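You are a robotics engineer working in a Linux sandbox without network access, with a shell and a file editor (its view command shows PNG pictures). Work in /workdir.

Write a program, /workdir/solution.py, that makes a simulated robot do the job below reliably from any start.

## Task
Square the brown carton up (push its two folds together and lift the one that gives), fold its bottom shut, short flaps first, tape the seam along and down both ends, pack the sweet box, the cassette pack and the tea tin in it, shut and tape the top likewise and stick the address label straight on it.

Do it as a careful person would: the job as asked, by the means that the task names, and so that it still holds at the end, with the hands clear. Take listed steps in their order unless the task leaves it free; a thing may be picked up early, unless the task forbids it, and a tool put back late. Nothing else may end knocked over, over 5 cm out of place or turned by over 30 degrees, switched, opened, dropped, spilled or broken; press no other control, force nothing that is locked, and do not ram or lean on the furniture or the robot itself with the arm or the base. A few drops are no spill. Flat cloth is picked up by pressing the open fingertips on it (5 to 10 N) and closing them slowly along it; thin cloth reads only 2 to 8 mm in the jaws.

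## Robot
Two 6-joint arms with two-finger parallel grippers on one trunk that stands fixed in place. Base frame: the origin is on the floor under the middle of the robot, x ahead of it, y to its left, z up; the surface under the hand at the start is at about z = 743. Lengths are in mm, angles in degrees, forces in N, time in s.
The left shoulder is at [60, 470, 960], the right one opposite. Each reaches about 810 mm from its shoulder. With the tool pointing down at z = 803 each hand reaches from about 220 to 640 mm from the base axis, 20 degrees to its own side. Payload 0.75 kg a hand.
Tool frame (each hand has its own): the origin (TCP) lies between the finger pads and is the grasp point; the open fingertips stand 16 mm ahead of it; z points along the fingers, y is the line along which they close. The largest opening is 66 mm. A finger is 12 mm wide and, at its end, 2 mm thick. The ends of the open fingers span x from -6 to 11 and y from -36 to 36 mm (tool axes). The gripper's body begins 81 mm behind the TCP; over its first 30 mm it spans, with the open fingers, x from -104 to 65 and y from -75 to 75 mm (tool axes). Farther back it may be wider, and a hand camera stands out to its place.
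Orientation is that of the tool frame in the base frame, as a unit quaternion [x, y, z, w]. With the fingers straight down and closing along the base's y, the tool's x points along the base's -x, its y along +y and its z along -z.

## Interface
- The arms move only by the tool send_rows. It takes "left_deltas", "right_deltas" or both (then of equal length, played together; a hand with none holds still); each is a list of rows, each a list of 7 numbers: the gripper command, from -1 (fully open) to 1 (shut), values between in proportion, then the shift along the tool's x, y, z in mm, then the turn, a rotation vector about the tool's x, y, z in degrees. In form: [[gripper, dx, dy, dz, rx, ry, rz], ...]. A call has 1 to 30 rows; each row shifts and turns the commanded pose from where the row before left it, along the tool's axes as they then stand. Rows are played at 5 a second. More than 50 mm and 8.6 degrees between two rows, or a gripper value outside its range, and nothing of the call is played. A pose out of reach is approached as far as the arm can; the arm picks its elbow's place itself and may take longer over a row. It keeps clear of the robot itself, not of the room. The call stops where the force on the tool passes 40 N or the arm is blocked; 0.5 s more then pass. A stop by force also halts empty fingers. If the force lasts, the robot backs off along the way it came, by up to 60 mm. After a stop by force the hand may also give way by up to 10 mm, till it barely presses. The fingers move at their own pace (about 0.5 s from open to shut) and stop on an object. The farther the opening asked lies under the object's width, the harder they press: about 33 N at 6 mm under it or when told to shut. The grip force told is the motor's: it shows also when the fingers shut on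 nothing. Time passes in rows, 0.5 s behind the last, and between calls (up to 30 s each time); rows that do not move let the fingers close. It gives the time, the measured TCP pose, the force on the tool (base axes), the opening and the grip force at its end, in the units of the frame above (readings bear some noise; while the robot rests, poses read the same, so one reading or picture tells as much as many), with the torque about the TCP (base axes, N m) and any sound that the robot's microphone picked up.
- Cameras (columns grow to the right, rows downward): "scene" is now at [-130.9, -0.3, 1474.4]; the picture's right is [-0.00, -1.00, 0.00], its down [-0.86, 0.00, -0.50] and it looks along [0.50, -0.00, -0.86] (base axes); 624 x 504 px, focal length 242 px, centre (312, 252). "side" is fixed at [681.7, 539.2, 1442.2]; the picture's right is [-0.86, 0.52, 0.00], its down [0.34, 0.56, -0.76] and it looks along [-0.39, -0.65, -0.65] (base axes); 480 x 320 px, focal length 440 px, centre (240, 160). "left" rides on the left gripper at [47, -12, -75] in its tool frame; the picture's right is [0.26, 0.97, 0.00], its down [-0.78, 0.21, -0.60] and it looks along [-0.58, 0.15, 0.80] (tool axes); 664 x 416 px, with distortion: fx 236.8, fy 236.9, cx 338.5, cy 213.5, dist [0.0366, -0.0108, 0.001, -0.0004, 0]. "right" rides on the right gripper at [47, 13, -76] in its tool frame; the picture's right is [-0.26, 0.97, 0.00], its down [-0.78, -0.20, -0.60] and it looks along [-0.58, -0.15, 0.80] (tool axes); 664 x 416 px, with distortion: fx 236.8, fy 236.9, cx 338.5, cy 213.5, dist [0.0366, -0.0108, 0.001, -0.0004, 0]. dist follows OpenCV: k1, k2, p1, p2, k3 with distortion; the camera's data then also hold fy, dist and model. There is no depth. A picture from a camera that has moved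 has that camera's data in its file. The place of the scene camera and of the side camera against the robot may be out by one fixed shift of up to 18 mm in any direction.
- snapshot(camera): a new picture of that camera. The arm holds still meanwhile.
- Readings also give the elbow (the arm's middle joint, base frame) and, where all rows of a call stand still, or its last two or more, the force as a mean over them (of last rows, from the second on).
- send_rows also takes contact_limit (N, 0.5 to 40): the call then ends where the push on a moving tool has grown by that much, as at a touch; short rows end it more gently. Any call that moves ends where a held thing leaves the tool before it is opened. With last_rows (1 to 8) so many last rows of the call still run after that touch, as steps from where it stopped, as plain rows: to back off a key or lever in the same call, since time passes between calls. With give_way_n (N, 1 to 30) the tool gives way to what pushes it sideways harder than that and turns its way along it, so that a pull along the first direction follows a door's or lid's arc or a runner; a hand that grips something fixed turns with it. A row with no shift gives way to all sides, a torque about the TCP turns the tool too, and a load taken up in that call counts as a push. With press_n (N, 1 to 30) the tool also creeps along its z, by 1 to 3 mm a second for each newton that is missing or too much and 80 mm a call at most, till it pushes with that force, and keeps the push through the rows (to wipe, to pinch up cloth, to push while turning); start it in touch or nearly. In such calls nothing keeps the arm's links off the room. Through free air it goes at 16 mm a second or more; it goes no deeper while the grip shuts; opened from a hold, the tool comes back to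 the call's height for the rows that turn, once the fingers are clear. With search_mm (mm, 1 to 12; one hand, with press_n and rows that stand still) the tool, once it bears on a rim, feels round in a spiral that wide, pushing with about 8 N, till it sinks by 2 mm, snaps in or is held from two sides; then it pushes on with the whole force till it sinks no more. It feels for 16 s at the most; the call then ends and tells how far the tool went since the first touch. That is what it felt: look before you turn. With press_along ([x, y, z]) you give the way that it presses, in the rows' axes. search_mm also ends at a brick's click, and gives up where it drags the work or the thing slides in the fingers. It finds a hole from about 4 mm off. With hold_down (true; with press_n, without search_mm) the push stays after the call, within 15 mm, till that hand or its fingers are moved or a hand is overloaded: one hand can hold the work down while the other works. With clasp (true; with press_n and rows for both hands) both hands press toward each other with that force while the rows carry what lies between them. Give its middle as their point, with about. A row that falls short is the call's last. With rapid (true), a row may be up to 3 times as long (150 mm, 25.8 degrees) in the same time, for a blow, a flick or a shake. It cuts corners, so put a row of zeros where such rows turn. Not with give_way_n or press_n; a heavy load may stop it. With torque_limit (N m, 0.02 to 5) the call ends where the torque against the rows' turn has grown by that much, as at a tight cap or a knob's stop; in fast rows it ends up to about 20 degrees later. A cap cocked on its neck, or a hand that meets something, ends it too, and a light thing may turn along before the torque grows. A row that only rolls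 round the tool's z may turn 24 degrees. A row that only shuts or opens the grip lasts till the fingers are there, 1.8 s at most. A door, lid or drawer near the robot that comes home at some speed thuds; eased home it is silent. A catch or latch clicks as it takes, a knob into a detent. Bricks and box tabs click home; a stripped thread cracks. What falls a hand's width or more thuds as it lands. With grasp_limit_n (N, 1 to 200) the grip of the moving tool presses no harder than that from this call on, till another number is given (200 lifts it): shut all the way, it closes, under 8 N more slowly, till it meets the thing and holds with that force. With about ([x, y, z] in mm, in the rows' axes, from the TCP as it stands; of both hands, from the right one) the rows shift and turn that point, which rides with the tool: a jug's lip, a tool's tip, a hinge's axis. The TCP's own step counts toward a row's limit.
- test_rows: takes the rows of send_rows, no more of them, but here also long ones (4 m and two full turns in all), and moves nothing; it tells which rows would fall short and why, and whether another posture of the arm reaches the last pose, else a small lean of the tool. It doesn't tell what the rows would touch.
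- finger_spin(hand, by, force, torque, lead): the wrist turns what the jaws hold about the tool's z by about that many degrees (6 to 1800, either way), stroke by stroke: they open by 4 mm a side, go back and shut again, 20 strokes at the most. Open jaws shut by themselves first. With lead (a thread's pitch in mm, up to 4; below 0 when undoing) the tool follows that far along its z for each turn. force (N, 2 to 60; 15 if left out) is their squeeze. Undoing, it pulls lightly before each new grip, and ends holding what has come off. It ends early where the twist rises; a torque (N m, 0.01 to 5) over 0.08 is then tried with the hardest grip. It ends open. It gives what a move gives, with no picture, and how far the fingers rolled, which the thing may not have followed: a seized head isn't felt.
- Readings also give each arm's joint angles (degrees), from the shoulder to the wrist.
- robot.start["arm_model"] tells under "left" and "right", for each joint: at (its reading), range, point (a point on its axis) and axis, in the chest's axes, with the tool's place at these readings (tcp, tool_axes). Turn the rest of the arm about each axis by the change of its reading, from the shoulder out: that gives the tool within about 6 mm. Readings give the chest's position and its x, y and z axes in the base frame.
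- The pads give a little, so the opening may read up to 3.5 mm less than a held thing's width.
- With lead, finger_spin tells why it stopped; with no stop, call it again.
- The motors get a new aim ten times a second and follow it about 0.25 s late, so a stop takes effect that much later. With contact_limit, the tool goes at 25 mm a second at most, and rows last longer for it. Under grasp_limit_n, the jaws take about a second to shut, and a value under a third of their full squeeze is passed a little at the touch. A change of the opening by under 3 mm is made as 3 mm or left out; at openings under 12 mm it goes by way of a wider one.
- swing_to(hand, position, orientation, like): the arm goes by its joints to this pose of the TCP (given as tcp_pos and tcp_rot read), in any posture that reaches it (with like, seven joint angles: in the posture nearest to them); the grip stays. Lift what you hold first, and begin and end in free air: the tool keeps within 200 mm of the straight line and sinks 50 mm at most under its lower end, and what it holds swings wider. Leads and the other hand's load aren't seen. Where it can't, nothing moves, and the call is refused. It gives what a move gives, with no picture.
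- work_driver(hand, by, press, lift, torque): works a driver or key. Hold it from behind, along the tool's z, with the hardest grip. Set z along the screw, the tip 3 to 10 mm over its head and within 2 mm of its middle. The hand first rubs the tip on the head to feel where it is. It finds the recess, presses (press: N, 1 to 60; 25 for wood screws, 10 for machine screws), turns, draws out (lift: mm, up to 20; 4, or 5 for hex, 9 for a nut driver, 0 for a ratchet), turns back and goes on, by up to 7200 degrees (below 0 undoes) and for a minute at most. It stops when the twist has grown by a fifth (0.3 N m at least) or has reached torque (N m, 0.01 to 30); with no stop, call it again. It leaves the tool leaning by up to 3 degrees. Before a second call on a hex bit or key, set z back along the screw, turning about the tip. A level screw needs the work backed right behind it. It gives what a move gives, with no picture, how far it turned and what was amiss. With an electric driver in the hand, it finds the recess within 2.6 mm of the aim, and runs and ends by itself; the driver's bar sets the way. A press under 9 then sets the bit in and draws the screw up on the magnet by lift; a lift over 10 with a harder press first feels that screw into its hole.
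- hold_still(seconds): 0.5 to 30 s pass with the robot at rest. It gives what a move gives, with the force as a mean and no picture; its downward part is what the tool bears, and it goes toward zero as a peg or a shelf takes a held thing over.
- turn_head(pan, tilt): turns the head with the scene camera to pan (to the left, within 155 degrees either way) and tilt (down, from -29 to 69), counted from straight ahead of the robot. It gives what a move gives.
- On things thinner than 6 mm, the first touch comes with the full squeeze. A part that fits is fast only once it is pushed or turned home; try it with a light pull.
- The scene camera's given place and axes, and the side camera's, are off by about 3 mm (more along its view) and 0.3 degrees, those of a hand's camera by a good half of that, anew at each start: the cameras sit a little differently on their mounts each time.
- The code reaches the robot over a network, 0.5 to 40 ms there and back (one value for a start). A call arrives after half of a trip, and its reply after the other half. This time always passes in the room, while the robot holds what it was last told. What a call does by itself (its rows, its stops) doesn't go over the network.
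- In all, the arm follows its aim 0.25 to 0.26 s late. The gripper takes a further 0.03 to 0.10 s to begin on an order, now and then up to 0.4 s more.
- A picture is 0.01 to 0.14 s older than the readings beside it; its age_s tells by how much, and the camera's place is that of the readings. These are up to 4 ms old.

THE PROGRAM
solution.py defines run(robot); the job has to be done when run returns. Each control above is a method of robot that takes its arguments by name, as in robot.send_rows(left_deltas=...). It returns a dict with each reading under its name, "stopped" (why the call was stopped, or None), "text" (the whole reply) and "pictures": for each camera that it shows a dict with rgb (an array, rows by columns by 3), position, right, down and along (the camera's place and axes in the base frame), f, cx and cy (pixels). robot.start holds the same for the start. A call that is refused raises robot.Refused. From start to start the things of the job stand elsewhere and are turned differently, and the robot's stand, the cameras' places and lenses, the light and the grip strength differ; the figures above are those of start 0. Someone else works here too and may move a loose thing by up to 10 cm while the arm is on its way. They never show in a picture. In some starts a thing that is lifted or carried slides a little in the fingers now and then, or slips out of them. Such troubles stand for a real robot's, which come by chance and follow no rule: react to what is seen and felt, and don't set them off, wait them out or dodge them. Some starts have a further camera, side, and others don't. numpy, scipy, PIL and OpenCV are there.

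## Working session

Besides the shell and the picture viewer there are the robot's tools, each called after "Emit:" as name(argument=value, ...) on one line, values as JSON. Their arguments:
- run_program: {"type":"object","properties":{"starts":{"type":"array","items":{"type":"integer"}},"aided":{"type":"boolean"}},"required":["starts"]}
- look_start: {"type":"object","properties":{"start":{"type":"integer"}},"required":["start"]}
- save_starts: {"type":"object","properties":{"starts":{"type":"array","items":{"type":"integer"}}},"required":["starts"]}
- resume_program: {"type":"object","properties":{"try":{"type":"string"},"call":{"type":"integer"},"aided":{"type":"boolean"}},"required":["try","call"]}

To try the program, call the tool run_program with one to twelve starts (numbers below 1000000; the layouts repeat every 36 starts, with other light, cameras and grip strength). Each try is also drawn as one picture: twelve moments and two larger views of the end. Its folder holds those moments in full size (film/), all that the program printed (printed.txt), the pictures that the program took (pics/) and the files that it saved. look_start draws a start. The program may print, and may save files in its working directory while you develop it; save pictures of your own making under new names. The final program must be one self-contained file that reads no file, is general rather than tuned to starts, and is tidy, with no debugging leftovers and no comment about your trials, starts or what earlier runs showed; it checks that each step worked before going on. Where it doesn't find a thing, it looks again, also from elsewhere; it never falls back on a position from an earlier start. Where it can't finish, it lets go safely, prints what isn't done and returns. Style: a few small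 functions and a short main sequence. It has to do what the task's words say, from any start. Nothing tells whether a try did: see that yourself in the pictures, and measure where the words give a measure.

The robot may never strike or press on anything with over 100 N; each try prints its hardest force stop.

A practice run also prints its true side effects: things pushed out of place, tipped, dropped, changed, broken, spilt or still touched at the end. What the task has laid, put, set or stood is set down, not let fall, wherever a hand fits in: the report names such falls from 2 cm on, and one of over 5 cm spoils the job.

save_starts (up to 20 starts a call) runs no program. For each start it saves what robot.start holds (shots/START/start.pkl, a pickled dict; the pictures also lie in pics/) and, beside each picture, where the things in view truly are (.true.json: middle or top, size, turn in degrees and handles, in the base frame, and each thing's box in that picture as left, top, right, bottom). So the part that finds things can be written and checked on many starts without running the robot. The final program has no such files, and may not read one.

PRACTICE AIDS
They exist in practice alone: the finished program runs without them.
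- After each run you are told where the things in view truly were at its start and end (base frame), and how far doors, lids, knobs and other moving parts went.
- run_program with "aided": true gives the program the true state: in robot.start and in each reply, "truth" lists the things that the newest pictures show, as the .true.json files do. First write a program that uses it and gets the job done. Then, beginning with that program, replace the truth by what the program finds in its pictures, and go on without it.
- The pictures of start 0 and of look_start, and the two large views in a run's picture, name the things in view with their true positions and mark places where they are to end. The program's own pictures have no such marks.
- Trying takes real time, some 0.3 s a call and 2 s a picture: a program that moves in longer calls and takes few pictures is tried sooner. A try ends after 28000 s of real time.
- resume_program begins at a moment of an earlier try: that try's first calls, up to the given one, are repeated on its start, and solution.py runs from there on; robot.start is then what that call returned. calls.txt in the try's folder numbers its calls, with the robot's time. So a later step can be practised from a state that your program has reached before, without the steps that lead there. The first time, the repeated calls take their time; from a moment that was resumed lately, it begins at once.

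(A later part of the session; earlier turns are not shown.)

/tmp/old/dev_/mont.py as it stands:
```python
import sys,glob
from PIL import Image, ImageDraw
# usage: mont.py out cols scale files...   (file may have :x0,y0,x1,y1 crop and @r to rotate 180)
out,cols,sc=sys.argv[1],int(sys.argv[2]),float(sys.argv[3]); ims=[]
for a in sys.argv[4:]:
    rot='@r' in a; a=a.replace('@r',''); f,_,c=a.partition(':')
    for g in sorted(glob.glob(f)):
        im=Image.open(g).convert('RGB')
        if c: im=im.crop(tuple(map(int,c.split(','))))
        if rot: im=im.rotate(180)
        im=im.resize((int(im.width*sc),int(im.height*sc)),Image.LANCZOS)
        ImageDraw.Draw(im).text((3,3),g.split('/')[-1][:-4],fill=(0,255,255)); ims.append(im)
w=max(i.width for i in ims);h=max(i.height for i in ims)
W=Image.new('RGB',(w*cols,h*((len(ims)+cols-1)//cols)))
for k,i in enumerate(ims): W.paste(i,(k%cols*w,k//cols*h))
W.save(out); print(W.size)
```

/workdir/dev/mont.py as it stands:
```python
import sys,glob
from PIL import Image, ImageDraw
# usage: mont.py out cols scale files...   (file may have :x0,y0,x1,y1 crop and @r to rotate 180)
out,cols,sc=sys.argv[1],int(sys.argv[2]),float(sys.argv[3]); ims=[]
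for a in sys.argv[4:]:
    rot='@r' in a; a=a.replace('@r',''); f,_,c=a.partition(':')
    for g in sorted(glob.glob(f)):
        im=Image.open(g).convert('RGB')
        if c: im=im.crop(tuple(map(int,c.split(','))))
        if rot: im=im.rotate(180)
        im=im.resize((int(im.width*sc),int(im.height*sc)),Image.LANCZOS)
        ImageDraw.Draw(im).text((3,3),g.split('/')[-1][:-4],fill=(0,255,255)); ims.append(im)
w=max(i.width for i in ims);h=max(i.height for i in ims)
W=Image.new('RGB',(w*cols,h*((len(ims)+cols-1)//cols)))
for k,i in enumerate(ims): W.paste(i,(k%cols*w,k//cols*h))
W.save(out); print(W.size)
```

View /workdir/runs/139_start428/film.png

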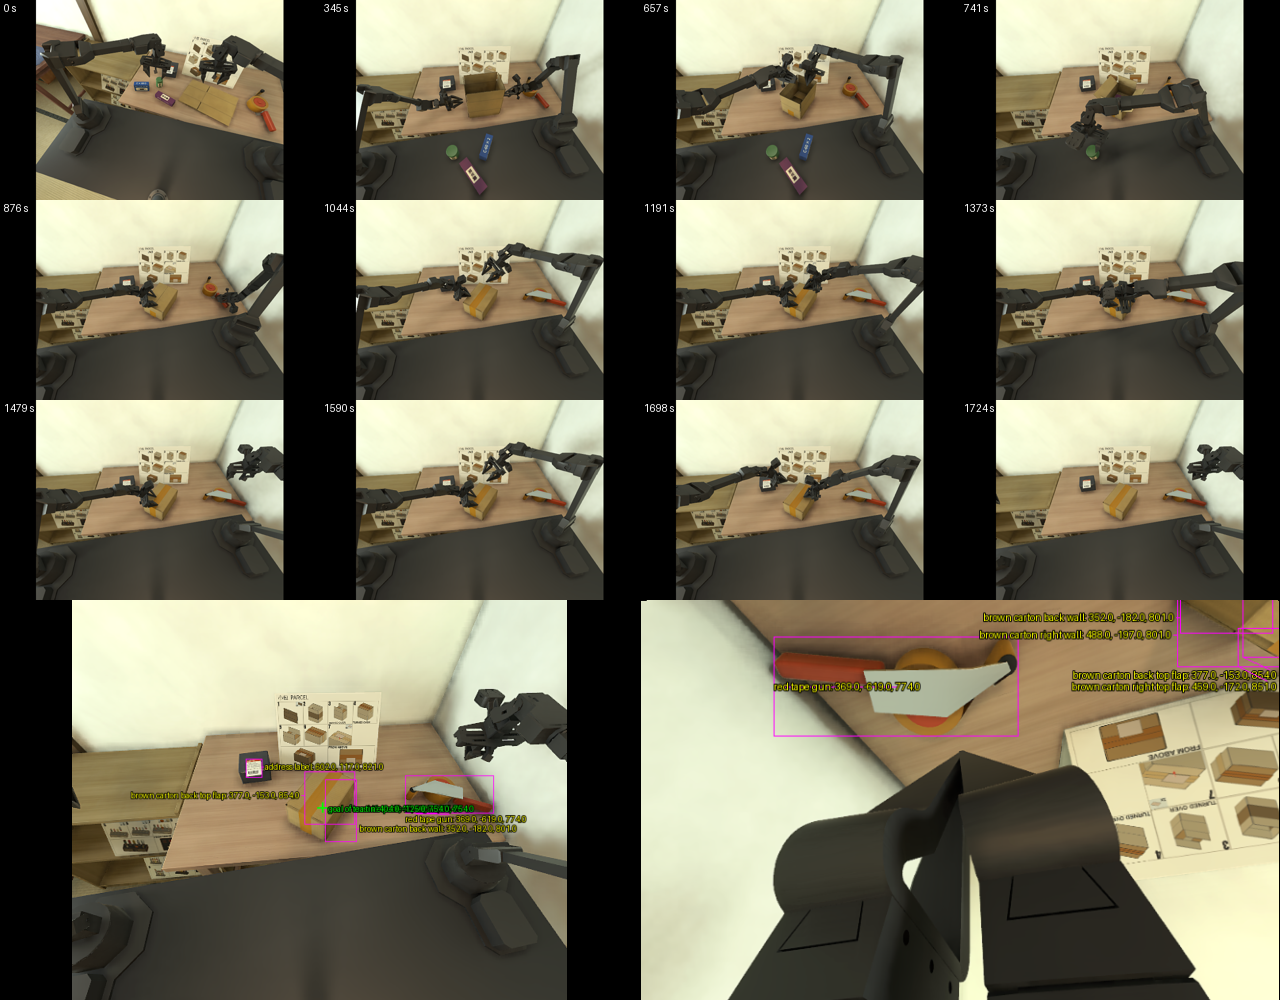

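```bash
cd /workdir && cat src/p9_main.py; sed -n '400,713p' runs/139_start428/calls.txt | cut -c1-150 | grep -v snapshot | head -170
```

```text
# ---------------------------------------------------------------- the job


def sequence(job):
    """The steps in their order: what each is for, and how it is done."""
    yield "finding the things", job.cell.survey
    plan = Plan(job.cell)
    for _ in range(len(GOODS) + 1):
        yield "making room", job.shelve
    yield "making room", job.shove_gun, plan.gun
    yield "making room", job.nudge_feeder, plan.feeder
    yield "making room", job.drag, plan.square
    yield "squaring the carton", job.square
    yield "standing it up", job.roll, plan.square, False
    yield "shutting its bottom", job.tuck, plan.square
    yield "taping its bottom", job.tape, plan.tape, plan.gun
    yield "turning it over", job.slide, plan.square
    yield "turning it over", job.roll, plan.square, True
    yield "spreading its flaps", job.bend, plan.tape, flare_paths, LONG, -60
    for name in GOODS:
        yield f"packing the {name}", job.pack, plan.tape, name
    yield "shutting its top", job.bend, plan.tape, shut_paths, [*SHORT, FAR], (88, 88, 40)
    yield "taping its top", job.tape, plan.tape, plan.gun
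    yield "putting the tape gun back", job.shove_gun, plan.home["tape gun"]
    yield "labelling it", job.slide, plan.label_place()
    yield "labelling it", job.label, plan
    yield "labelling it", job.check_label
    yield "taking the hands away", job.park, *SIDE


def run(robot):
    job = Job(robot)
    for purpose, *step in sequence(job):
        try:
            job.attempt(SIDE, *step)
        except Flawed as flaw:
            print(f"Not done well: {purpose} ({flaw}).")
        except Failed as failure:
            print(f"Not done: {purpose}, and all that follows it ({failure}).")
            return
400 766.1 s send_rows
401 768.8 s send_rows
404 771.2 s send_rows
405 772.3 s swing_to
406 774.4 s send_rows
407 775.7 s send_rows
408 776.8 s send_rows
409 783.4 s send_rows
410 786.9 s send_rows
414 794.6 s send_rows
415 801.1 s send_rows
416 807.2 s send_rows
417 810.7 s hold_still
418 812.8 s send_rows
422 815.1 s send_rows
423 818.8 s send_rows
424 819.9 s swing_to
425 821.4 s send_rows
426 828.3 s send_rows
427 831.4 s send_rows
428 832.5 s swing_to
429 835.2 s send_rows
433 840.8 s send_rows
434 844.3 s hold_still
435 846.2 s send_rows
439 848.6 s send_rows
440 849.9 s send_rows
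443 854.5 s send_rows
444 856.4 s send_rows
448 861.9 s send_rows
449 863.9 s swing_to
450 868.0 s send_rows
451 869.3 s send_rows
454 873.1 s send_rows
455 876.4 s send_rows
458 880.4 s send_rows
459 881.3 s send_rows
460 887.9 s send_rows
461 894.0 s send_rows
466 895.4 s send_rows
467 897.1 s send_rows
468 903.6 s send_rows
469 907.8 s send_rows
470 910.5 s send_rows
471 917.0 s send_rows
472 923.5 s send_rows
473 924.2 s send_rows
474 927.1 s send_rows
475 933.8 s send_rows
476 940.5 s send_rows
477 946.1 s send_rows
478 946.8 s send_rows
479 948.9 s send_rows
480 955.5 s send_rows
481 956.2 s swing_to
482 956.9 s send_rows
483 958.2 s send_rows
486 970.3 s send_rows
488 976.9 s send_rows
489 978.4 s send_rows
491 1000.0 s send_rows
492 1001.9 s send_rows
495 1014.1 s send_rows
497 1020.7 s send_rows
498 1022.0 s send_rows
500 1043.2 s send_rows
501 1044.3 s send_rows
504 1055.5 s send_rows
506 1059.5 s send_rows
508 1078.4 s send_rows
511 1089.5 s send_rows
513 1093.6 s send_rows
515 1114.6 s send_rows
516 1115.3 s send_rows
519 1129.1 s send_rows
520 1130.2 s send_rows
522 1134.2 s send_rows
524 1147.4 s send_rows
525 1148.1 s send_rows
526 1149.6 s send_rows
527 1151.3 s send_rows
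528 1156.9 s send_rows
529 1157.6 s swing_to
530 1160.5 s send_rows
531 1165.0 s send_rows
532 1166.3 s send_rows
533 1170.8 s send_rows
537 1174.6 s send_rows
538 1178.1 s hold_still
539 1180.8 s send_rows
543 1183.2 s send_rows
544 1184.5 s send_rows
547 1189.0 s send_rows
548 1190.9 s send_rows
552 1198.6 s send_rows
553 1203.3 s send_rows
554 1204.4 s send_rows
557 1205.5 s send_rows
558 1207.8 s send_rows
559 1214.3 s send_rows
560 1215.0 s send_rows
561 1215.7 s send_rows
562 1216.8 s send_rows
565 1228.7 s send_rows
567 1235.4 s send_rows
568 1236.9 s send_rows
570 1257.8 s send_rows
571 1259.7 s send_rows
574 1272.1 s send_rows
576 1278.8 s send_rows
577 1279.8 s send_rows
579 1300.7 s send_rows
580 1301.8 s send_rows
583 1313.0 s send_rows
585 1317.0 s send_rows
587 1335.8 s send_rows
590 1346.8 s send_rows
592 1351.0 s send_rows
594 1371.3 s send_rows
595 1372.8 s send_rows
598 1386.8 s send_rows
599 1388.5 s send_rows
601 1392.6 s send_rows
603 1407.8 s send_rows
604 1408.5 s send_rows
605 1410.0 s send_rows
606 1411.7 s send_rows
607 1418.3 s send_rows
608 1421.3 s send_rows
609 1422.6 s send_rows
610 1427.1 s send_rows
611 1428.6 s send_rows
612 1433.0 s send_rows
616 1436.9 s send_rows
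617 1440.4 s hold_still
618 1443.1 s send_rows
622 1445.5 s send_rows
623 1446.8 s send_rows
626 1451.4 s send_rows
627 1453.3 s send_rows
631 1460.9 s send_rows
632 1465.6 s send_rows
633 1466.9 s send_rows
636 1467.9 s send_rows
637 1470.2 s send_rows
638 1476.7 s send_rows
639 1477.5 s send_rows
640 1478.2 s send_rows
641 1479.3 s send_rows
644 1491.4 s send_rows
646 1495.4 s send_rows
648 1513.6 s send_rows
651 1525.7 s send_rows
653 1532.3 s send_rows
654 1533.7 s send_rows
656 1554.9 s send_rows
657 1556.2 s send_rows
660 1567.1 s send_rows
662 1571.0 s send_rows
664 1590.0 s send_rows
667 1600.8 s send_rows
669 1604.7 s send_rows
671 1625.4 s send_rows
672 1626.9 s send_rows
675 1641.1 s send_rows
676 1643.2 s send_rows
678 1647.1 s send_rows
680 1662.3 s send_rows
681 1663.0 s send_rows
682 1664.6 s send_rows
```

```bash
cd /workdir && ls runs/139_start428/pics | grep png | awk -F_ '$1>=455 && $1<=500' | tr '\n' ' '; ls runs/139_start428/pics | grep png | head -5; ls runs/139_start428/film; sed -n '455,492p' runs/139_start428/calls.txt
```

```text
457_scene.png 458_left.png 459_right.png 463_scene.png 464_left.png 465_right.png 468_scene.png 469_left.png 472_scene.png 473_left.png 474_right.png 479_scene.png 480_right.png 483_right.png 484_scene.png 489_scene.png 490_right.png 491_right.png 492_scene.png 000_left.png
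000_right.png
000_scene.png
000_side.png
010_scene.png
00_0s.png
01_345s.png
02_657s.png
03_741s.png
04_876s.png
05_1044s.png
06_1191s.png
07_1373s.png
08_1479s.png
09_1590s.png
10_1698s.png
11_1724s.png
455 876.4 s send_rows
456 876.4 s snapshot
457 876.4 s snapshot
458 880.4 s send_rows
459 881.3 s send_rows
460 887.9 s send_rows
461 894.0 s send_rows
462 894.0 s snapshot
463 894.0 s snapshot
464 894.5 s snapshot
465 894.5 s snapshot
466 895.4 s send_rows
467 897.1 s send_rows
468 903.6 s send_rows
469 907.8 s send_rows
470 910.5 s send_rows
471 917.0 s send_rows
472 923.5 s send_rows
473 924.2 s send_rows
474 927.1 s send_rows
475 933.8 s send_rows
476 940.5 s send_rows
477 946.1 s send_rows
478 946.8 s send_rows
479 948.9 s send_rows
480 955.5 s send_rows
481 956.2 s swing_to
482 956.9 s send_rows
483 958.2 s send_rows
484 958.2 s snapshot
485 958.2 s snapshot
486 970.3 s send_rows
487 970.3 s snapshot
488 976.9 s send_rows
489 978.4 s send_rows
490 978.4 s snapshot
491 1000.0 s send_rows
492 1001.9 s send_rows
```

```bash
cd /workdir && cat src/p5_cell.py
```

```text
# ---------------------------------------------------------------- what is known of the work

PARK = np.array([-10, -35, 125, 0, 70, 0.0])
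SURVEY = np.array([[0, -5, 105, 0, 80, 0], [0, -15, 115, 40, 80, -60], [5, 0, 135, 75, 65, 40], [25, 15, 90, 45, 70, 90],
                   [50, 30, 70, 0, 65, -100], [70, 0, 110, -20, 40, -10], [75, -10, 138, -70, 45, 60],
                   [10, -15, 140, -100, -45, -90.0]])
# Where the things are looked for: the middle of a region, its half sizes, and their turns.
ANYWHERE = (490, -170), (310, 690)
REGIONS = {"sweet box": (*ANYWHERE, range(0, 180, 10)), "cassette pack": (*ANYWHERE, range(0, 180, 10)), "tea tin": (*ANYWHERE, [0]),
           "tape gun": (*ANYWHERE, range(-180, 180, 8)), "feeder": (*ANYWHERE, range(-180, 1, 12)),
           "carton": ((450, -130), (220, 320), range(-135, -40, 3)), "leaflet": ((740, -170), (170, 430), range(-125, -43, 3)),
           "table": ((580, -190), (140, 370), range(-116, -45, 2))}
THINGS = [name for name in REGIONS if name != "table"]
STANCES = [(True, False), (False, False), (True, True), (False, True)]      # by quarter turns: the carton lies, it is flipped
UNSEEN = [block(pose((520, 0, 750), rot(Y * 36)), (0, -900, 0), (200, 300, 335)), block(pose(), (0, -2000, 0), (2000, 2000, 830))]


def grid(x, y, step):
    """Level shifts of up to so much either way."""
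    return np.array([(*place, 0) for place in itertools.product(*(np.arange(-(r // step), r // step + 1) * step for r in (x, y)))], float)


class Cell:
    """The table and the things on it. Their state is x, y, turn and height; that of the arms and cameras is their error."""

    def __init__(self, robot):
        self.robot = robot
        self.errors = {name: np.zeros(6) for name in ("left", "right", "left camera", "right camera", "scene camera")}
        self.state = {name: np.zeros(6) for name in self.errors}
        self.state.update(table=np.array([550, -200, -90, 741.0]), square=np.array([2.0]), flaps=np.zeros(4), slip=np.zeros(6))
        self.lying, self.flipped, self.taped, self.toppled, self.wood, self.views = True, False, False, {}, None, []
        self.arms = Arms(robot, self.state, self.obstacles)

    def spot(self, place):
        x, y, turned, height = (*place, 0)[:4]
        return pose((x, y, height + self.state["table"][3]), rot(UP * turned))

    def place(self, T):
        return np.array([*T[:2, 3], heading(T[:3, 0]), T[2, 3] - self.state["table"][3]])

    def frame(self, name):
        for arm in self.arms.arm.values():
            if arm.load.name == name:
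                return arm.tool @ pose(self.state["slip"][:3], rot(self.state["slip"][3:])) @ inv(arm.load.grip)
        T, square = self.spot(self.state[name]), self.state["square"][0]
        if name != "carton":
            return T @ TOPPLED[name][self.toppled[name]] if self.toppled.get(name) else T
        if self.lying:
            return T @ pose((WIDTH / 2 * cos(square), 0, WIDTH / 2 * sin(square) + CARD), rot(X * 90))
        return T @ pose(UP * (LID if self.flipped else STAND))

    def parts(self, name):
        if name == "plate":
            return [PLATE]
        if name == "table":
            return [block(self.spot(self.state[name][:3]), (-584, -346, -25), (584, 346, 0), self.wood)]
        if name == "carton":
            return carton_parts(self.frame(name), self.state["square"][0], None if self.taped else self.state["flaps"],
                                None if self.flipped else np.zeros(4))
        return gun_parts(self.frame(name), self.toppled.get(name)) if name == "tape gun" else SHAPES[name](self.frame(name))

    def obstacles(self, *but):
        if self.wood is None:
            return TRUNK + UNSEEN
        table, but = self.spot(self.state["table"][:3]), [*but, *[self.arms[hand].load.name for hand in SIDE]]
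        walls = [block(table, (-900, 360, 0), (900, 900, 900)), block(table, (610, -346, 0), (900, 900, 900))]
        return TRUNK + walls + [part for name in REGIONS if name in self.state and name not in but for part in self.parts(name)]

    def snap(self, camera):
        picture = self.robot.snapshot(camera=camera)["pictures"][camera]
        return View(camera, picture, *({hand: getattr(self.arms[hand], key) for hand in SIDE} for key in ("joints", "opening")))

    def fit(self, views, names, spreads, reaches=(4, 3, 2, 1.5)):
        priors = {name: (self.errors.get(name, self.state[name]), spread) for name, spread in spreads.items()}
        return fit_edges(views, self.state, lambda: [part for name in names for part in self.parts(name)],
                         priors, self.obstacles("table", *names), reaches)

    def score(self, views, name, shifts=ZERO[None], coarse=1):
        """How well a thing matches the pictures when it is moved by each of the shifts."""
        parts, others = self.parts(name), self.obstacles("table", name) if name in THINGS else [PLATE]
        blurs = [0.7 * coarse ** (1 if view.camera == "scene" else 3) for view in views]
        return norm(np.column_stack([match(view, self.state, parts, others, shifts, blur) for view, blur in zip(views, blurs)]))

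    def scan(self, views, name, middle, size, turns, ground=()):
        """The places in a region where a thing matches the pictures best. Of many pictures, the first one makes the short list."""
        state, found, region = self.state, [], grid(*size, 12)
        taken = np.array([ZERO, *[apply(self.frame(other), UP * 5) for other in THINGS if other in state and other != name]])
        height = state[name][3] if name in state else 0
        if ground:
            region = region[distance(apply(self.spot((*middle, 0, height)), region), ground) < 8]
        for turned in turns:
            state[name] = np.array([*middle, turned, height], float)
            shifts = region[distance(taken - region[:, None], self.parts(name)).min(1) > 4]
            rough = self.score(views if len(views) < 10 else views[:1], name, shifts, 2)
            short = np.argsort(-rough)[:40]
            shifts = (shifts[short, None] + 3 * CORNERS[::2] * (1, 1, 0)).reshape(-1, 3)
            scores = np.repeat(rough[short], 4) + self.score(views, name, shifts, 1.15)
            found.append((-scores.max(), state[name] + [*shifts[scores.argmax()], 0]))
        return [place for _, place in sorted(found, key=first)[:4]]

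    def fit_best(self, views, name, guesses, spreads, reaches=(4, 3, 2, 1.5), doubt=0):
        """Fit a thing from some guesses of the first entry of spreads, and keep the best fit. One far from the first guess is doubted."""
        before, key, fitted = {key: self.state[key] for key in spreads}, next(iter(spreads)), []
        for guess in guesses:
            self.state.update({key: np.array(value, float) for key, value in {**before, key: guess}.items()})
            self.fit(views, [name], spreads, reaches)
            trust = 1 - doubt * min(norm(self.state[key] - guesses[0]) / 60, 1)
            fitted.append((trust * self.score(views, name)[0], {key: self.state[key] for key in spreads}))
        score, best = max(fitted, key=first)
        self.state.update(best)
        return score

    def find(self, views, name, *region):
        """Search a region for a thing."""
        return self.fit_best(views, name, self.scan(views, name, *region), {name: (20, 20, 8, 0)})

    def track(self, views, name):
        """Search round the place where a thing is expected. The arms' errors may give a little, to be right just there."""
        expected, turns = self.state[name], np.array([0] if name == "tea tin" else [-14, -7, 0, 7, 14])
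        spreads = {name: (12, 12, 5 * turns.any(), 0), **{view.camera: [0.15] * 6 for view in views if view.camera in SIDE}}
        if name == "carton" and self.state["square"][0] > 3 and not self.taped:
            spreads.update(square=[0 if self.flipped else 4], flaps=[0 if self.lying else 6, 0] * 2)
        guesses = self.scan(views, name, expected[:2], (132, 132), expected[2] + turns)
        return self.fit_best(views, name, [expected, *guesses[:3]], spreads, (8, 5, 3, 2), 0.15)

    def track_opened(self, views):
        """Track the lying carton, which may have sprung back by any angle."""
        before = dict(self.state)

        def fitted(angle):
            self.state.update(before, square=np.array([angle], float))
            return self.track(views, "carton"), dict(self.state)

        score, best = best_of(map(fitted, (89, 75, 60, 47, 35, 23, 11)), 0.55, 100)
        self.state.update(best)
        return score

    def track_flaps(self, views, before):
        """Each flap is where it is expected, halfway there or where it was before."""
        for flap in np.flatnonzero(np.abs(self.state["flaps"] - before) > 25):
            flaps = self.state["flaps"]
            guesses = [flaps + share * (before - flaps) * (np.arange(4) == flap) for share in (0, 0.5, 1)]
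            self.fit_best(views, "carton", guesses, {"flaps": [8] * 4}, (6, 3), 0.04)

    def tucked_angle(self, flap):
        """How far a short flap is folded in. Between the upright long ones it shows so little that only its own edges tell."""
        wall = list(carton_walls(self.frame("carton"), self.state["square"][0]))[flap]
        others = [part for part in self.parts("carton") if not np.allclose(part.T, carton_flap(*wall, self.state["flaps"][flap]).T)]

        def score(view, own):
            ends = stroke_ends(own, *seen_strokes(view, self.state, own, others))
            return len(ends) and edge_score(view, view.project(self.state, ends), 1 if view.camera == "scene" else 2).sum() / (len(ends) + 3)

        return max(range(0, 115, 3), key=lambda angle: (300 - abs(angle - 90)) * sum(score(view, [carton_flap(*wall, angle)]) for view in self.views))

    def find_mount(self, hand, views):
        """Find how a hand's camera sits on it, by where it shows the open fingers."""
        view = View(hand, dict(views[0].picture, rgb=np.mean([view.rgb for view in views], 0)), views[0].joints, views[0].widths)
        view.mask, edges = np.ones(view.rgb.shape[:2], np.uint8), np.vstack([FINGER_EDGES, FINGER_EDGES * (1, -1, 1)])
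        fingers = [Part(forward(hand, view.joints[hand] + self.state[hand]), np.full(3, 0.1), edges, None)]
        ends = apply(inv(view.place(self.state)), stroke_ends(fingers, *seen_strokes(view, self.state, fingers)))

        def score(shifts):
            return edge_score(view, view.pixels(ends - shifts[:, None, None]), 1).mean(1) - (norm(shifts / (1, 1, 2)) / 12) ** 2

        self.state[hand + " camera"][:3] += search(score, ZERO, (1.5, 1.5, 3))
        fit_edges([view], self.state, lambda: fingers, {hand + " camera": (ZERO, (1.2, 1.2, 2.4))}, (), (3, 2))

    def align(self, hand, views):
        """Find roughly by how much an arm's joints are misread."""
        parts = [part for name in THINGS for part in self.parts(name)]
        for blur, spread in ((5, 2.5), (2.5, 1)):
            strokes = [stroke_ends(parts, *seen_strokes(view, self.state, parts, TRUNK, 6 * blur)) for view in views]

            def score(errors):
                total = np.zeros(len(errors))
                for view, ends in zip(views, strokes):
                    places = forward(hand, view.joints[hand] + errors) @ inv(forward(hand, view.joints[hand])) @ view.told
                    uv = view.pixels(apply(inv(places), ends[::len(ends) // 100 + 1].reshape(-1, 3)))
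                    total += edge_score(view, uv.reshape(len(errors), -1, 2, 2), blur).sum(1)
                return total

            self.state[hand] = search(score, self.state[hand], spread * np.array([0.6, 0.5, 0.5, 1, 1, 1]))

    def calibrate(self, views):
        """Find the things. Then fit them, the table's height and the errors of the arms and cameras to all pictures at once."""
        self.wood = tuple(np.median(sample(views[0].rgb, views[0].project(self.state, (520, -200, 740) + grid(150, 400, 20))), 0))
        for name, region in REGIONS.items():
            self.find(views[:1], name, *region)
        places = {name: (20, 20, 5 * (name != "tea tin"), 0) for name in THINGS}
        places.update({"table": (0, 0, 0, 10), "scene camera": [9] * 3 + [0.3] * 3})
        self.fit(views[:1], [*THINGS, "plate"], places, (6, 4, 3, 2))
        for hand in SIDE:
            own = [view for view in views if view.camera == hand]
            self.find_mount(hand, own)
            self.align(hand, own)
            places.update({hand: (1.5, 0.7, 0.7, 3, 3, 3), hand + " camera": [0] * 3 + [0.2] * 3})
        self.fit(views, [*THINGS, "plate"], places, (12, 10, 8, 5, 4))
        for name in THINGS:
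            if name == "carton" or self.score(views, name)[0] < 0.6:
                self.find(views, name, *REGIONS[name])
        self.find(views[:1], "table", *REGIONS["table"])
        met = self.fit(views, [*THINGS, "plate"], places, (5, 3, 2))
        self.errors = {name: self.state[name].copy() for name in self.errors}
        return met.mean()

    def survey(self):
        """Look at the table with the head and, from many sides, with both hands."""
        self.arms.call("turn_head", pan=-10, tilt=52)
        for hand in SIDE:
            self.arms.travel(hand, PARK, 66)
        views = [self.snap("scene")]
        for hand in SIDE:
            for posture in SURVEY:
                self.arms.travel(hand, posture)
                views.append(self.snap(hand))
            self.arms.travel(hand, PARK)
        if self.calibrate(views) < 0.15:
            raise Failed("the things on the table are not made out")

    def locate(self, name, *hands):
        """Look where a thing is now, with the head and these hands. On the dark plate it shows but faintly."""
        self.views, expected = [self.snap(camera) for camera in ("scene", *hands)], self.state[name]
        opened = name == "carton" and self.lying and self.state["square"][0] > 3
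        score = self.track_opened(self.views) if opened else self.track(self.views, name)
        if score < (0.1 if expected[3] > 50 and norm(self.state[name] - expected) < 12 else 0.25):
            self.state[name] = expected
            raise Lost(name)

    def seek(self, views, name):
        """Search the table and the robot's plate for a thing that may have fallen."""
        found, turns = [], range(0, 180, 15) if name in GOODS else self.state[name][2] + np.arange(-48, 49, 6)
        regions = {0: ANYWHERE, PLATE_TOP - self.state["table"][3]: ((30, 0), (140, 380))}
        for toppled, height in itertools.product([None, *TOPPLED.get(name, ())], regions if name in GOODS else [0]):
            self.toppled[name], self.state[name] = toppled, np.array([0, 0, 0, height])
            score = self.find(views, name, *regions[height], range(0, 360, 8) if name == "tape gun" else turns, [PLATE, *self.parts("table")])
            found.append((score * (0.93 if toppled else 1), toppled, self.state[name]))
        score, self.toppled[name], self.state[name] = max(found, key=first)
        if name in GOODS and distance(apply(self.spot(self.state[name]), UP * 5), self.parts("carton")) < 4:
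            self.state[name][3] = 9
        return score

    def rolled(self, stances):
        """Look whether the carton has come to rest in the last of these stances, or has stayed behind in another one."""
        views, before, taped = [self.snap(camera) for camera in ("scene", *SIDE)], dict(self.state), self.taped

        def assume(stance, state):
            (self.lying, self.flipped), self.taped = stance, taped and stance == stances[0]
            self.state.update(state)

        def fitted(stance):
            assume(stance, before)
            return self.track(views, "carton") + 0.09 * (stance == stances[-1]), stance, dict(self.state)

        assume(*max(map(fitted, stances), key=first)[1:])
        return (self.lying, self.flipped) == stances[-1]

    def tape_gaps(self):
        """How far from the seam's middle, along it and on down the ends, the newest pictures show no tape. It is redder than the card."""
        B, way = self.frame("carton"), np.arange(-END - 52, END + 53, 2)
        down, seen = np.maximum(np.abs(way) - END, 0), np.abs(np.abs(way) - END) < 9
        points = np.stack(np.broadcast_arrays(np.clip(way, -END, END), np.c_[[-12, 12, -50, -38, 38, 50]], LID - down), -1)
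        for view in self.views:
            uv, eye = view.project(self.state, apply(B, points)), inv(B) @ view.place(self.state)
            red = np.log(sample(view.blurred(0.7), uv)) @ (2, 0, -2)
            in_sight = sample(view.clear(self.state), uv)[2:].any(0) & ((down == 0) | (np.sign(way) * eye[0, 3] > END))
            seen |= in_sight & (red[:2].min(0) - red[2:].max(0) > 0.2)
        return np.abs(way[~seen])

    def locate_held(self, hand):
        """Look how the load sits in a hand."""
        self.track_held([self.snap(camera) for camera in (hand, "scene")], self.arms[hand])

    def track_held(self, views, arm):
        name, slides, guesses = arm.load.name, grid(72, 21, 3)[:, [0, 2, 1]] @ arm.load.grip[:3, :3], [np.zeros(6)]
        for pitch in (-4, 0, 4):
            self.state["slip"][4] = pitch
            scores = self.score(views[:1], name, slides @ arm.tool[:3, :3].T, 1.8) * (1 - np.minimum(norm(slides), 30) / 200)
            guesses.append([*slides[scores.argmax()], 0, pitch, 0])
        self.fit_best(views, name, guesses, {"slip": (3, 1, 3, 1, 1.5, 1), arm.hand: [0.15] * 6}, (12, 8, 5, 3), 0.3)
        arm.load = load_of(name, inv(self.frame(name)) @ arm.tool)
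        self.state["slip"] = np.zeros(6)
```

```bash
cd /workdir && P=runs/139_start428/pics; ls $P | grep png | sed 's/_.*//' | sort -n | tail -3; ls $P | grep png | sort -n | awk -F_ '$1>=380' | tr '\n' ' '; grep -c snapshot runs/139_start428/calls.txt; head -485 runs/139_start428/calls.txt | grep -c snapshot; ls $P | grep png | sort -n | sed -n '185,215p' | tr '\n' ' '
```

```text
733
734
735
380_scene.png 381_right.png 382_right.png 383_scene.png 387_scene.png 388_right.png 392_scene.png 393_right.png 396_right.png 397_scene.png 400_scene.png 401_right.png 402_right.png 403_scene.png 407_scene.png 408_right.png 413_scene.png 414_right.png 417_right.png 418_scene.png 422_scene.png 423_right.png 424_right.png 425_scene.png 429_scene.png 430_right.png 438_scene.png 439_left.png 440_right.png 446_scene.png 447_left.png 448_right.png 457_scene.png 458_left.png 459_right.png 463_scene.png 464_left.png 465_right.png 468_scene.png 469_left.png 472_scene.png 473_left.png 474_right.png 479_scene.png 480_right.png 483_right.png 484_scene.png 489_scene.png 490_right.png 491_right.png 492_scene.png 512_scene.png 513_right.png 515_right.png 518_right.png 521_scene.png 522_right.png 524_right.png 527_right.png 530_scene.png 531_right.png 533_right.png 535_right.png 537_scene.png 538_right.png 540_right.png 542_right.png 545_scene.png 546_right.png 549_right.png 551_right.png 562_scene.png 563_left.png 564_right.png 568_scene.png 569_left.png 570_right.png 573_scene.png 574_left.png 577_scene.png 578_left.png 579_right.png 583_scene.png 584_right.png 591_scene.png 592_right.png 594_right.png 597_right.png 600_scene.png 601_right.png 603_right.png 606_right.png 609_scene.png 610_right.png 612_right.png 614_right.png 616_scene.png 617_right.png 619_right.png 621_right.png 624_scene.png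 625_right.png 628_right.png 630_right.png 641_scene.png 642_left.png 643_right.png 647_scene.png 648_left.png 649_right.png 652_scene.png 653_left.png 656_scene.png 657_left.png 658_right.png 662_scene.png 663_right.png 670_scene.png 671_right.png 673_right.png 675_right.png 677_scene.png 678_right.png 680_right.png 683_right.png 686_scene.png 687_right.png 689_right.png 691_right.png 693_scene.png 694_right.png 696_right.png 698_right.png 701_scene.png 702_right.png 705_right.png 707_right.png 718_scene.png 719_left.png 720_right.png 724_scene.png 725_left.png 726_right.png 729_scene.png 730_left.png 733_scene.png 734_left.png 735_right.png 284
189
480_right.png 483_right.png 484_scene.png 489_scene.png 490_right.png 491_right.png 492_scene.png 512_scene.png 513_right.png 515_right.png 518_right.png 521_scene.png 522_right.png 524_right.png 527_right.png 530_scene.png 531_right.png 533_right.png 535_right.png 537_scene.png 538_right.png 540_right.png 542_right.png 545_scene.png 546_right.png 549_right.png 551_right.png 562_scene.png 563_left.png 564_right.png 568_scene.png 
```

```bash
cd /workdir && P=runs/139_start428/pics; timeout 60 python3 dev/mont.py v/a.png 3 0.8 $P/479_scene.png $P/480_right.png $P/483_right.png $P/489_scene.png $P/490_right.png $P/491_right.png $P/512_scene.png $P/513_right.png $P/515_right.png $P/518_right.png $P/521_scene.png $P/522_right.png
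```

```text
(1593, 1612)
```

View /workdir/v/a.png

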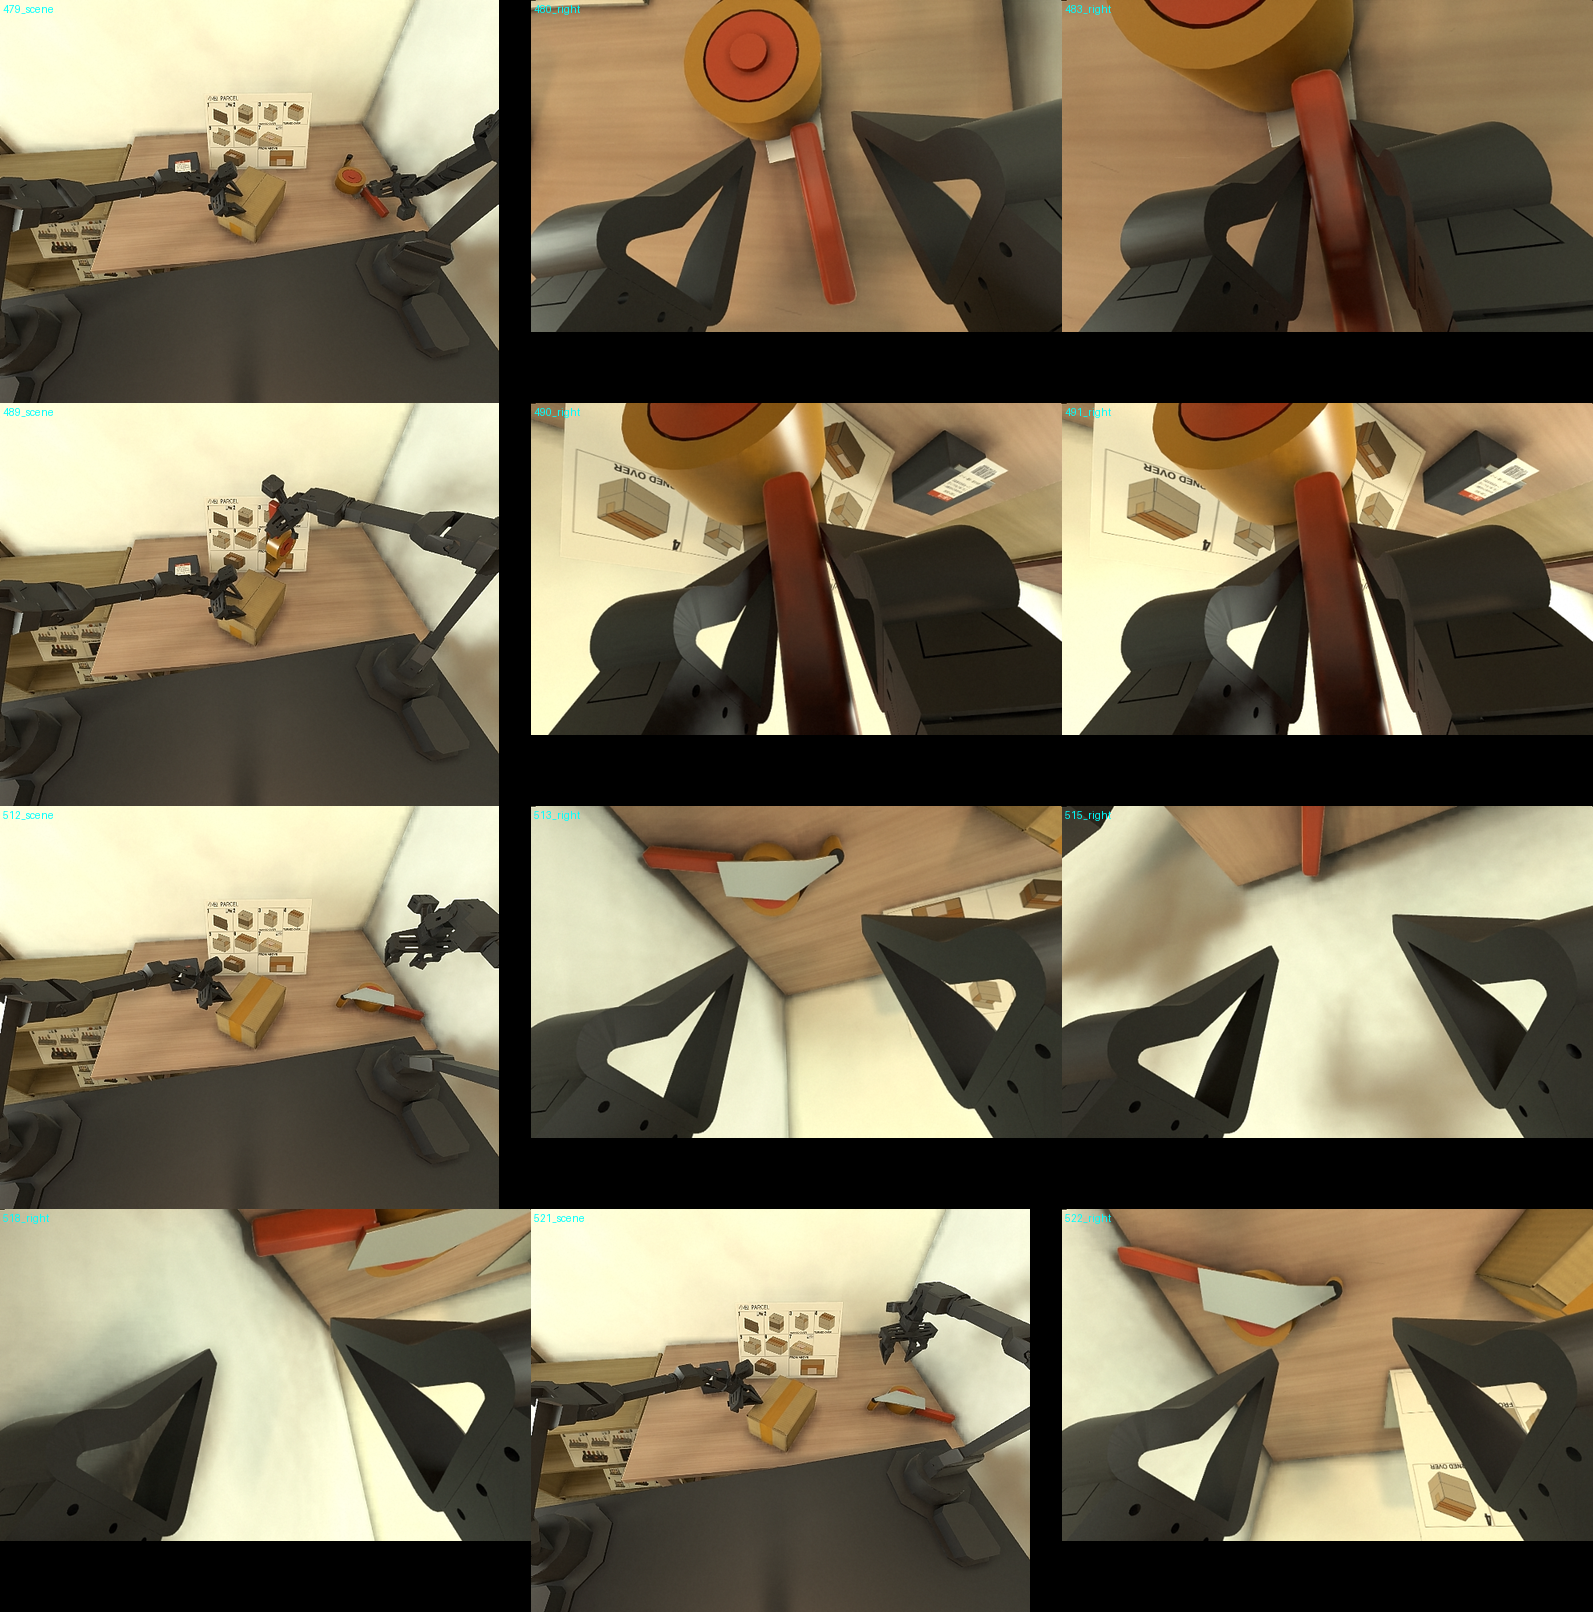

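```bash
cd /workdir; cmp solution.py bak/final139.py && echo same; grep -n "TOPPLED" src/*.py | cut -c1-160; grep -n -A32 "^def gun_parts" src/*.py | cut -d- -f3- | cut -c1-170; grep -n -A12 "^TOPPLED" src/*.py | cut -c1-200; grep -n -A28 "^def righting_paths" src/*.py | cut -c1-200
```

```text
same
src/p2_shapes.py:109:TOPPLED = {name: {(90, 0): pose((0, GOODS[name][2] / 2, GOODS[name][1] / 2), rot(X * 90))} for name in ("cassette pack", "tea tin")}
src/p2_shapes.py:110:TOPPLED["tape gun"] = {(roll, pitch): pose(UP * height, rot(Y * pitch) @ rot(X * roll)) @ pose(UP * -28)
src/p5_cell.py:47:            return T @ TOPPLED[name][self.toppled[name]] if self.toppled.get(name) else T
src/p5_cell.py:234:        for toppled, height in itertools.product([None, *TOPPLED.get(name, ())], regions if name in GOODS else [0]):
src/p6_ways.py:193:    fallen = TOPPLED["tape gun"][roll, pitch]
src/p2_shapes.py:114:def gun_parts(T, fallen):
    """The handle, the roll and the roller, with the roll's hub or, after a fall, the side plate."""
    rims = (1, -1) if fallen else (1,)
    side = block(T @ turn(UP * -5), (-41, -37, 0), (70, 21, 2)) if fallen else drum(T, (35, 8.5), 38.5, 52, 52.5, RED)
    return [block(T, (-153, -27.3, 14), (-25.5, -8, 42), RED), side, drum(T, (35, 8.5), 54, 3, 52.5, rims=rims), drum(T, ROLLER[:2], 12, 3, 53, rims=rims)]


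OFFERED = pose((0, -38.4, 75))      # the label on its feeder
SHAPES = {
    "sweet box": lambda T: [block(T, (-75, -22, 0), (75, 22, 36), PURPLE)],
    "cassette pack": lambda T: [block(T, (-55, -18, 0), (55, 18, 70), BLUE)],
    "tea tin": lambda T: [drum(T, (0, 0), 27, 0, 70, GREEN, (1, -1))],
    "label": lambda T: [block(T, (-30, -45, 0.2), (30, 45, 0.3), WHITE)],
    "feeder": lambda T: [block(T, (-59.3, -49.5, 0), (59.3, 58, 73.3), BLACK), *SHAPES["label"](T @ OFFERED)],
    "leaflet": lambda T: [block(T @ pose(Y * -92, rot(X * 61.3)), (-211, 0, -0.5), (211, 302, 0), WHITE)],
}
src/p2_shapes.py:109:TOPPLED = {name: {(90, 0): pose((0, GOODS[name][2] / 2, GOODS[name][1] / 2), rot(X * 90))} for name in ("cassette pack", "tea tin")}
src/p2_shapes.py:110:TOPPLED["tape gun"] = {(roll, pitch): pose(UP * height, rot(Y * pitch) @ rot(X * roll)) @ pose(UP * -28)
src/p2_shapes.py-111-                       for roll, pitch, height in ((90, -7, 45.5), (180, 2, 27), (-90, -22, 49), (-90, 49, 86))}
src/p2_shapes.py-112-
src/p2_shapes.py-113-
src/p2_shapes.py-114-def gun_parts(T, fallen):
src/p2_shapes.py-115-    """The handle, the roll and the roller, with the roll's hub or, after a fall, the side plate."""
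src/p2_shapes.py-116-    rims = (1, -1) if fallen else (1,)
src/p2_shapes.py-117-    side = block(T @ turn(UP * -5), (-41, -37, 0), (70, 21, 2)) if fallen else drum(T, (35, 8.5), 38.5, 52, 52.5, RED)
src/p2_shapes.py-118-    return [block(T, (-153, -27.3, 14), (-25.5, -8, 42), RED), side, drum(T, (35, 8.5), 54, 3, 52.5, rims=rims), drum(T, ROLLER[:2], 12, 3, 53, rims=rims)]
src/p2_shapes.py-119-
src/p2_shapes.py-120-
src/p2_shapes.py-121-OFFERED = pose((0, -38.4, 75))      # the label on its feeder
src/p2_shapes.py-122-SHAPES = {
src/p6_ways.py:189:def righting_paths(G, roll, pitch):
src/p6_ways.py-190-    """Lay the fallen tape gun flat by its handle's end.
src/p6_ways.py-191-
src/p6_ways.py-192-    On its edge, it is tipped past its balance. Upside down, it is reared on its roller and spun."""
src/p6_ways.py-193-    fallen = TOPPLED["tape gun"][roll, pitch]
src/p6_ways.py-194-    arc = [apply(turn(Y * angle, X * 165) @ fallen, (-135, -17.5, 28)) for angle in range(0, 66, 13)]
src/p6_ways.py-195-    for turned, lean, spin, way in itertools.product((0, -30, 30, -60, 60), (25, 10, 40, -5, 55, -20, 70), (0, 180), (1, -1)):
src/p6_ways.py-196-        start = pose((*arc[0][:2], max(arc[0][2], 22)), pointing(0, lean) @ rot(UP * spin))
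src/p6_ways.py-197-        poses = [turn(-X * roll * share, Y * 28 * sin(roll)) @ start for share in (0, 0.25, 0.5)]
src/p6_ways.py-198-        if roll == 180:
src/p6_ways.py-199-            poses = [pose(place, rot(pointing(0, 25)[:, 2] * way * angle) @ start[:3, :3])
src/p6_ways.py-200-                     for angle, places in ((0, arc), (90, arc[-1:]), (180, arc[::-1])) for place in places]
src/p6_ways.py-201-        poses = [start @ pose(UP * -55), start, *turn(UP * turned) @ [*poses, poses[-1] @ pose(UP * -55)]]
src/p6_ways.py-202-        aims = [Aim(G @ inv(fallen) @ T) for T in poses]
src/p6_ways.py-203-        yield {"touch": [aim._replace(width=56) for aim in aims[:2]], "carry": aims[2:-1], "leave": aims[-1:]}
src/p6_ways.py-204-
src/p6_ways.py-205-
src/p6_ways.py-206-def nudge_paths(F, way):
src/p6_ways.py-207-    """Push the feeder back by its front, beneath the label."""
src/p6_ways.py-208-    for azimuth in (90, 70, 110, 55, 125):
src/p6_ways.py-209-        def aim(y, push=0):
src/p6_ways.py-210-            return touch(F, (0, y - 50, 32), pointing(azimuth, 60), Y * push, 0)
src/p6_ways.py-211-
src/p6_ways.py-212-        yield {"touch": [aim(-55), aim(-6)], "carry": [aim(0, 3), aim(way + 4, 7)], "leave": [aim(way - 55)]}
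src/p6_ways.py-213-
src/p6_ways.py-214-
src/p6_ways.py-215-GUN_GRIP = pose((-56, -17.5, 24), axes((cos(50), 0, -sin(50)), UP))
src/p6_ways.py-216-GUN_HELD = pose((-56, -17.5, 24), axes((cos(39), 0, -sin(39)), UP))
src/p6_ways.py-217-CANT = 15       # the roller leans on its free end, which keeps the gun's side plate off the carton
```

```bash
cd /workdir; wc -l src/*.py
```

```text
   190 src/p1_math.py
   129 src/p2_shapes.py
   204 src/p3_vision.py
   274 src/p4_arms.py
   282 src/p5_cell.py
   317 src/p6_ways.py
   128 src/p7_plan.py
   380 src/p8_steps.py
    40 src/p9_main.py
  1944 total
```

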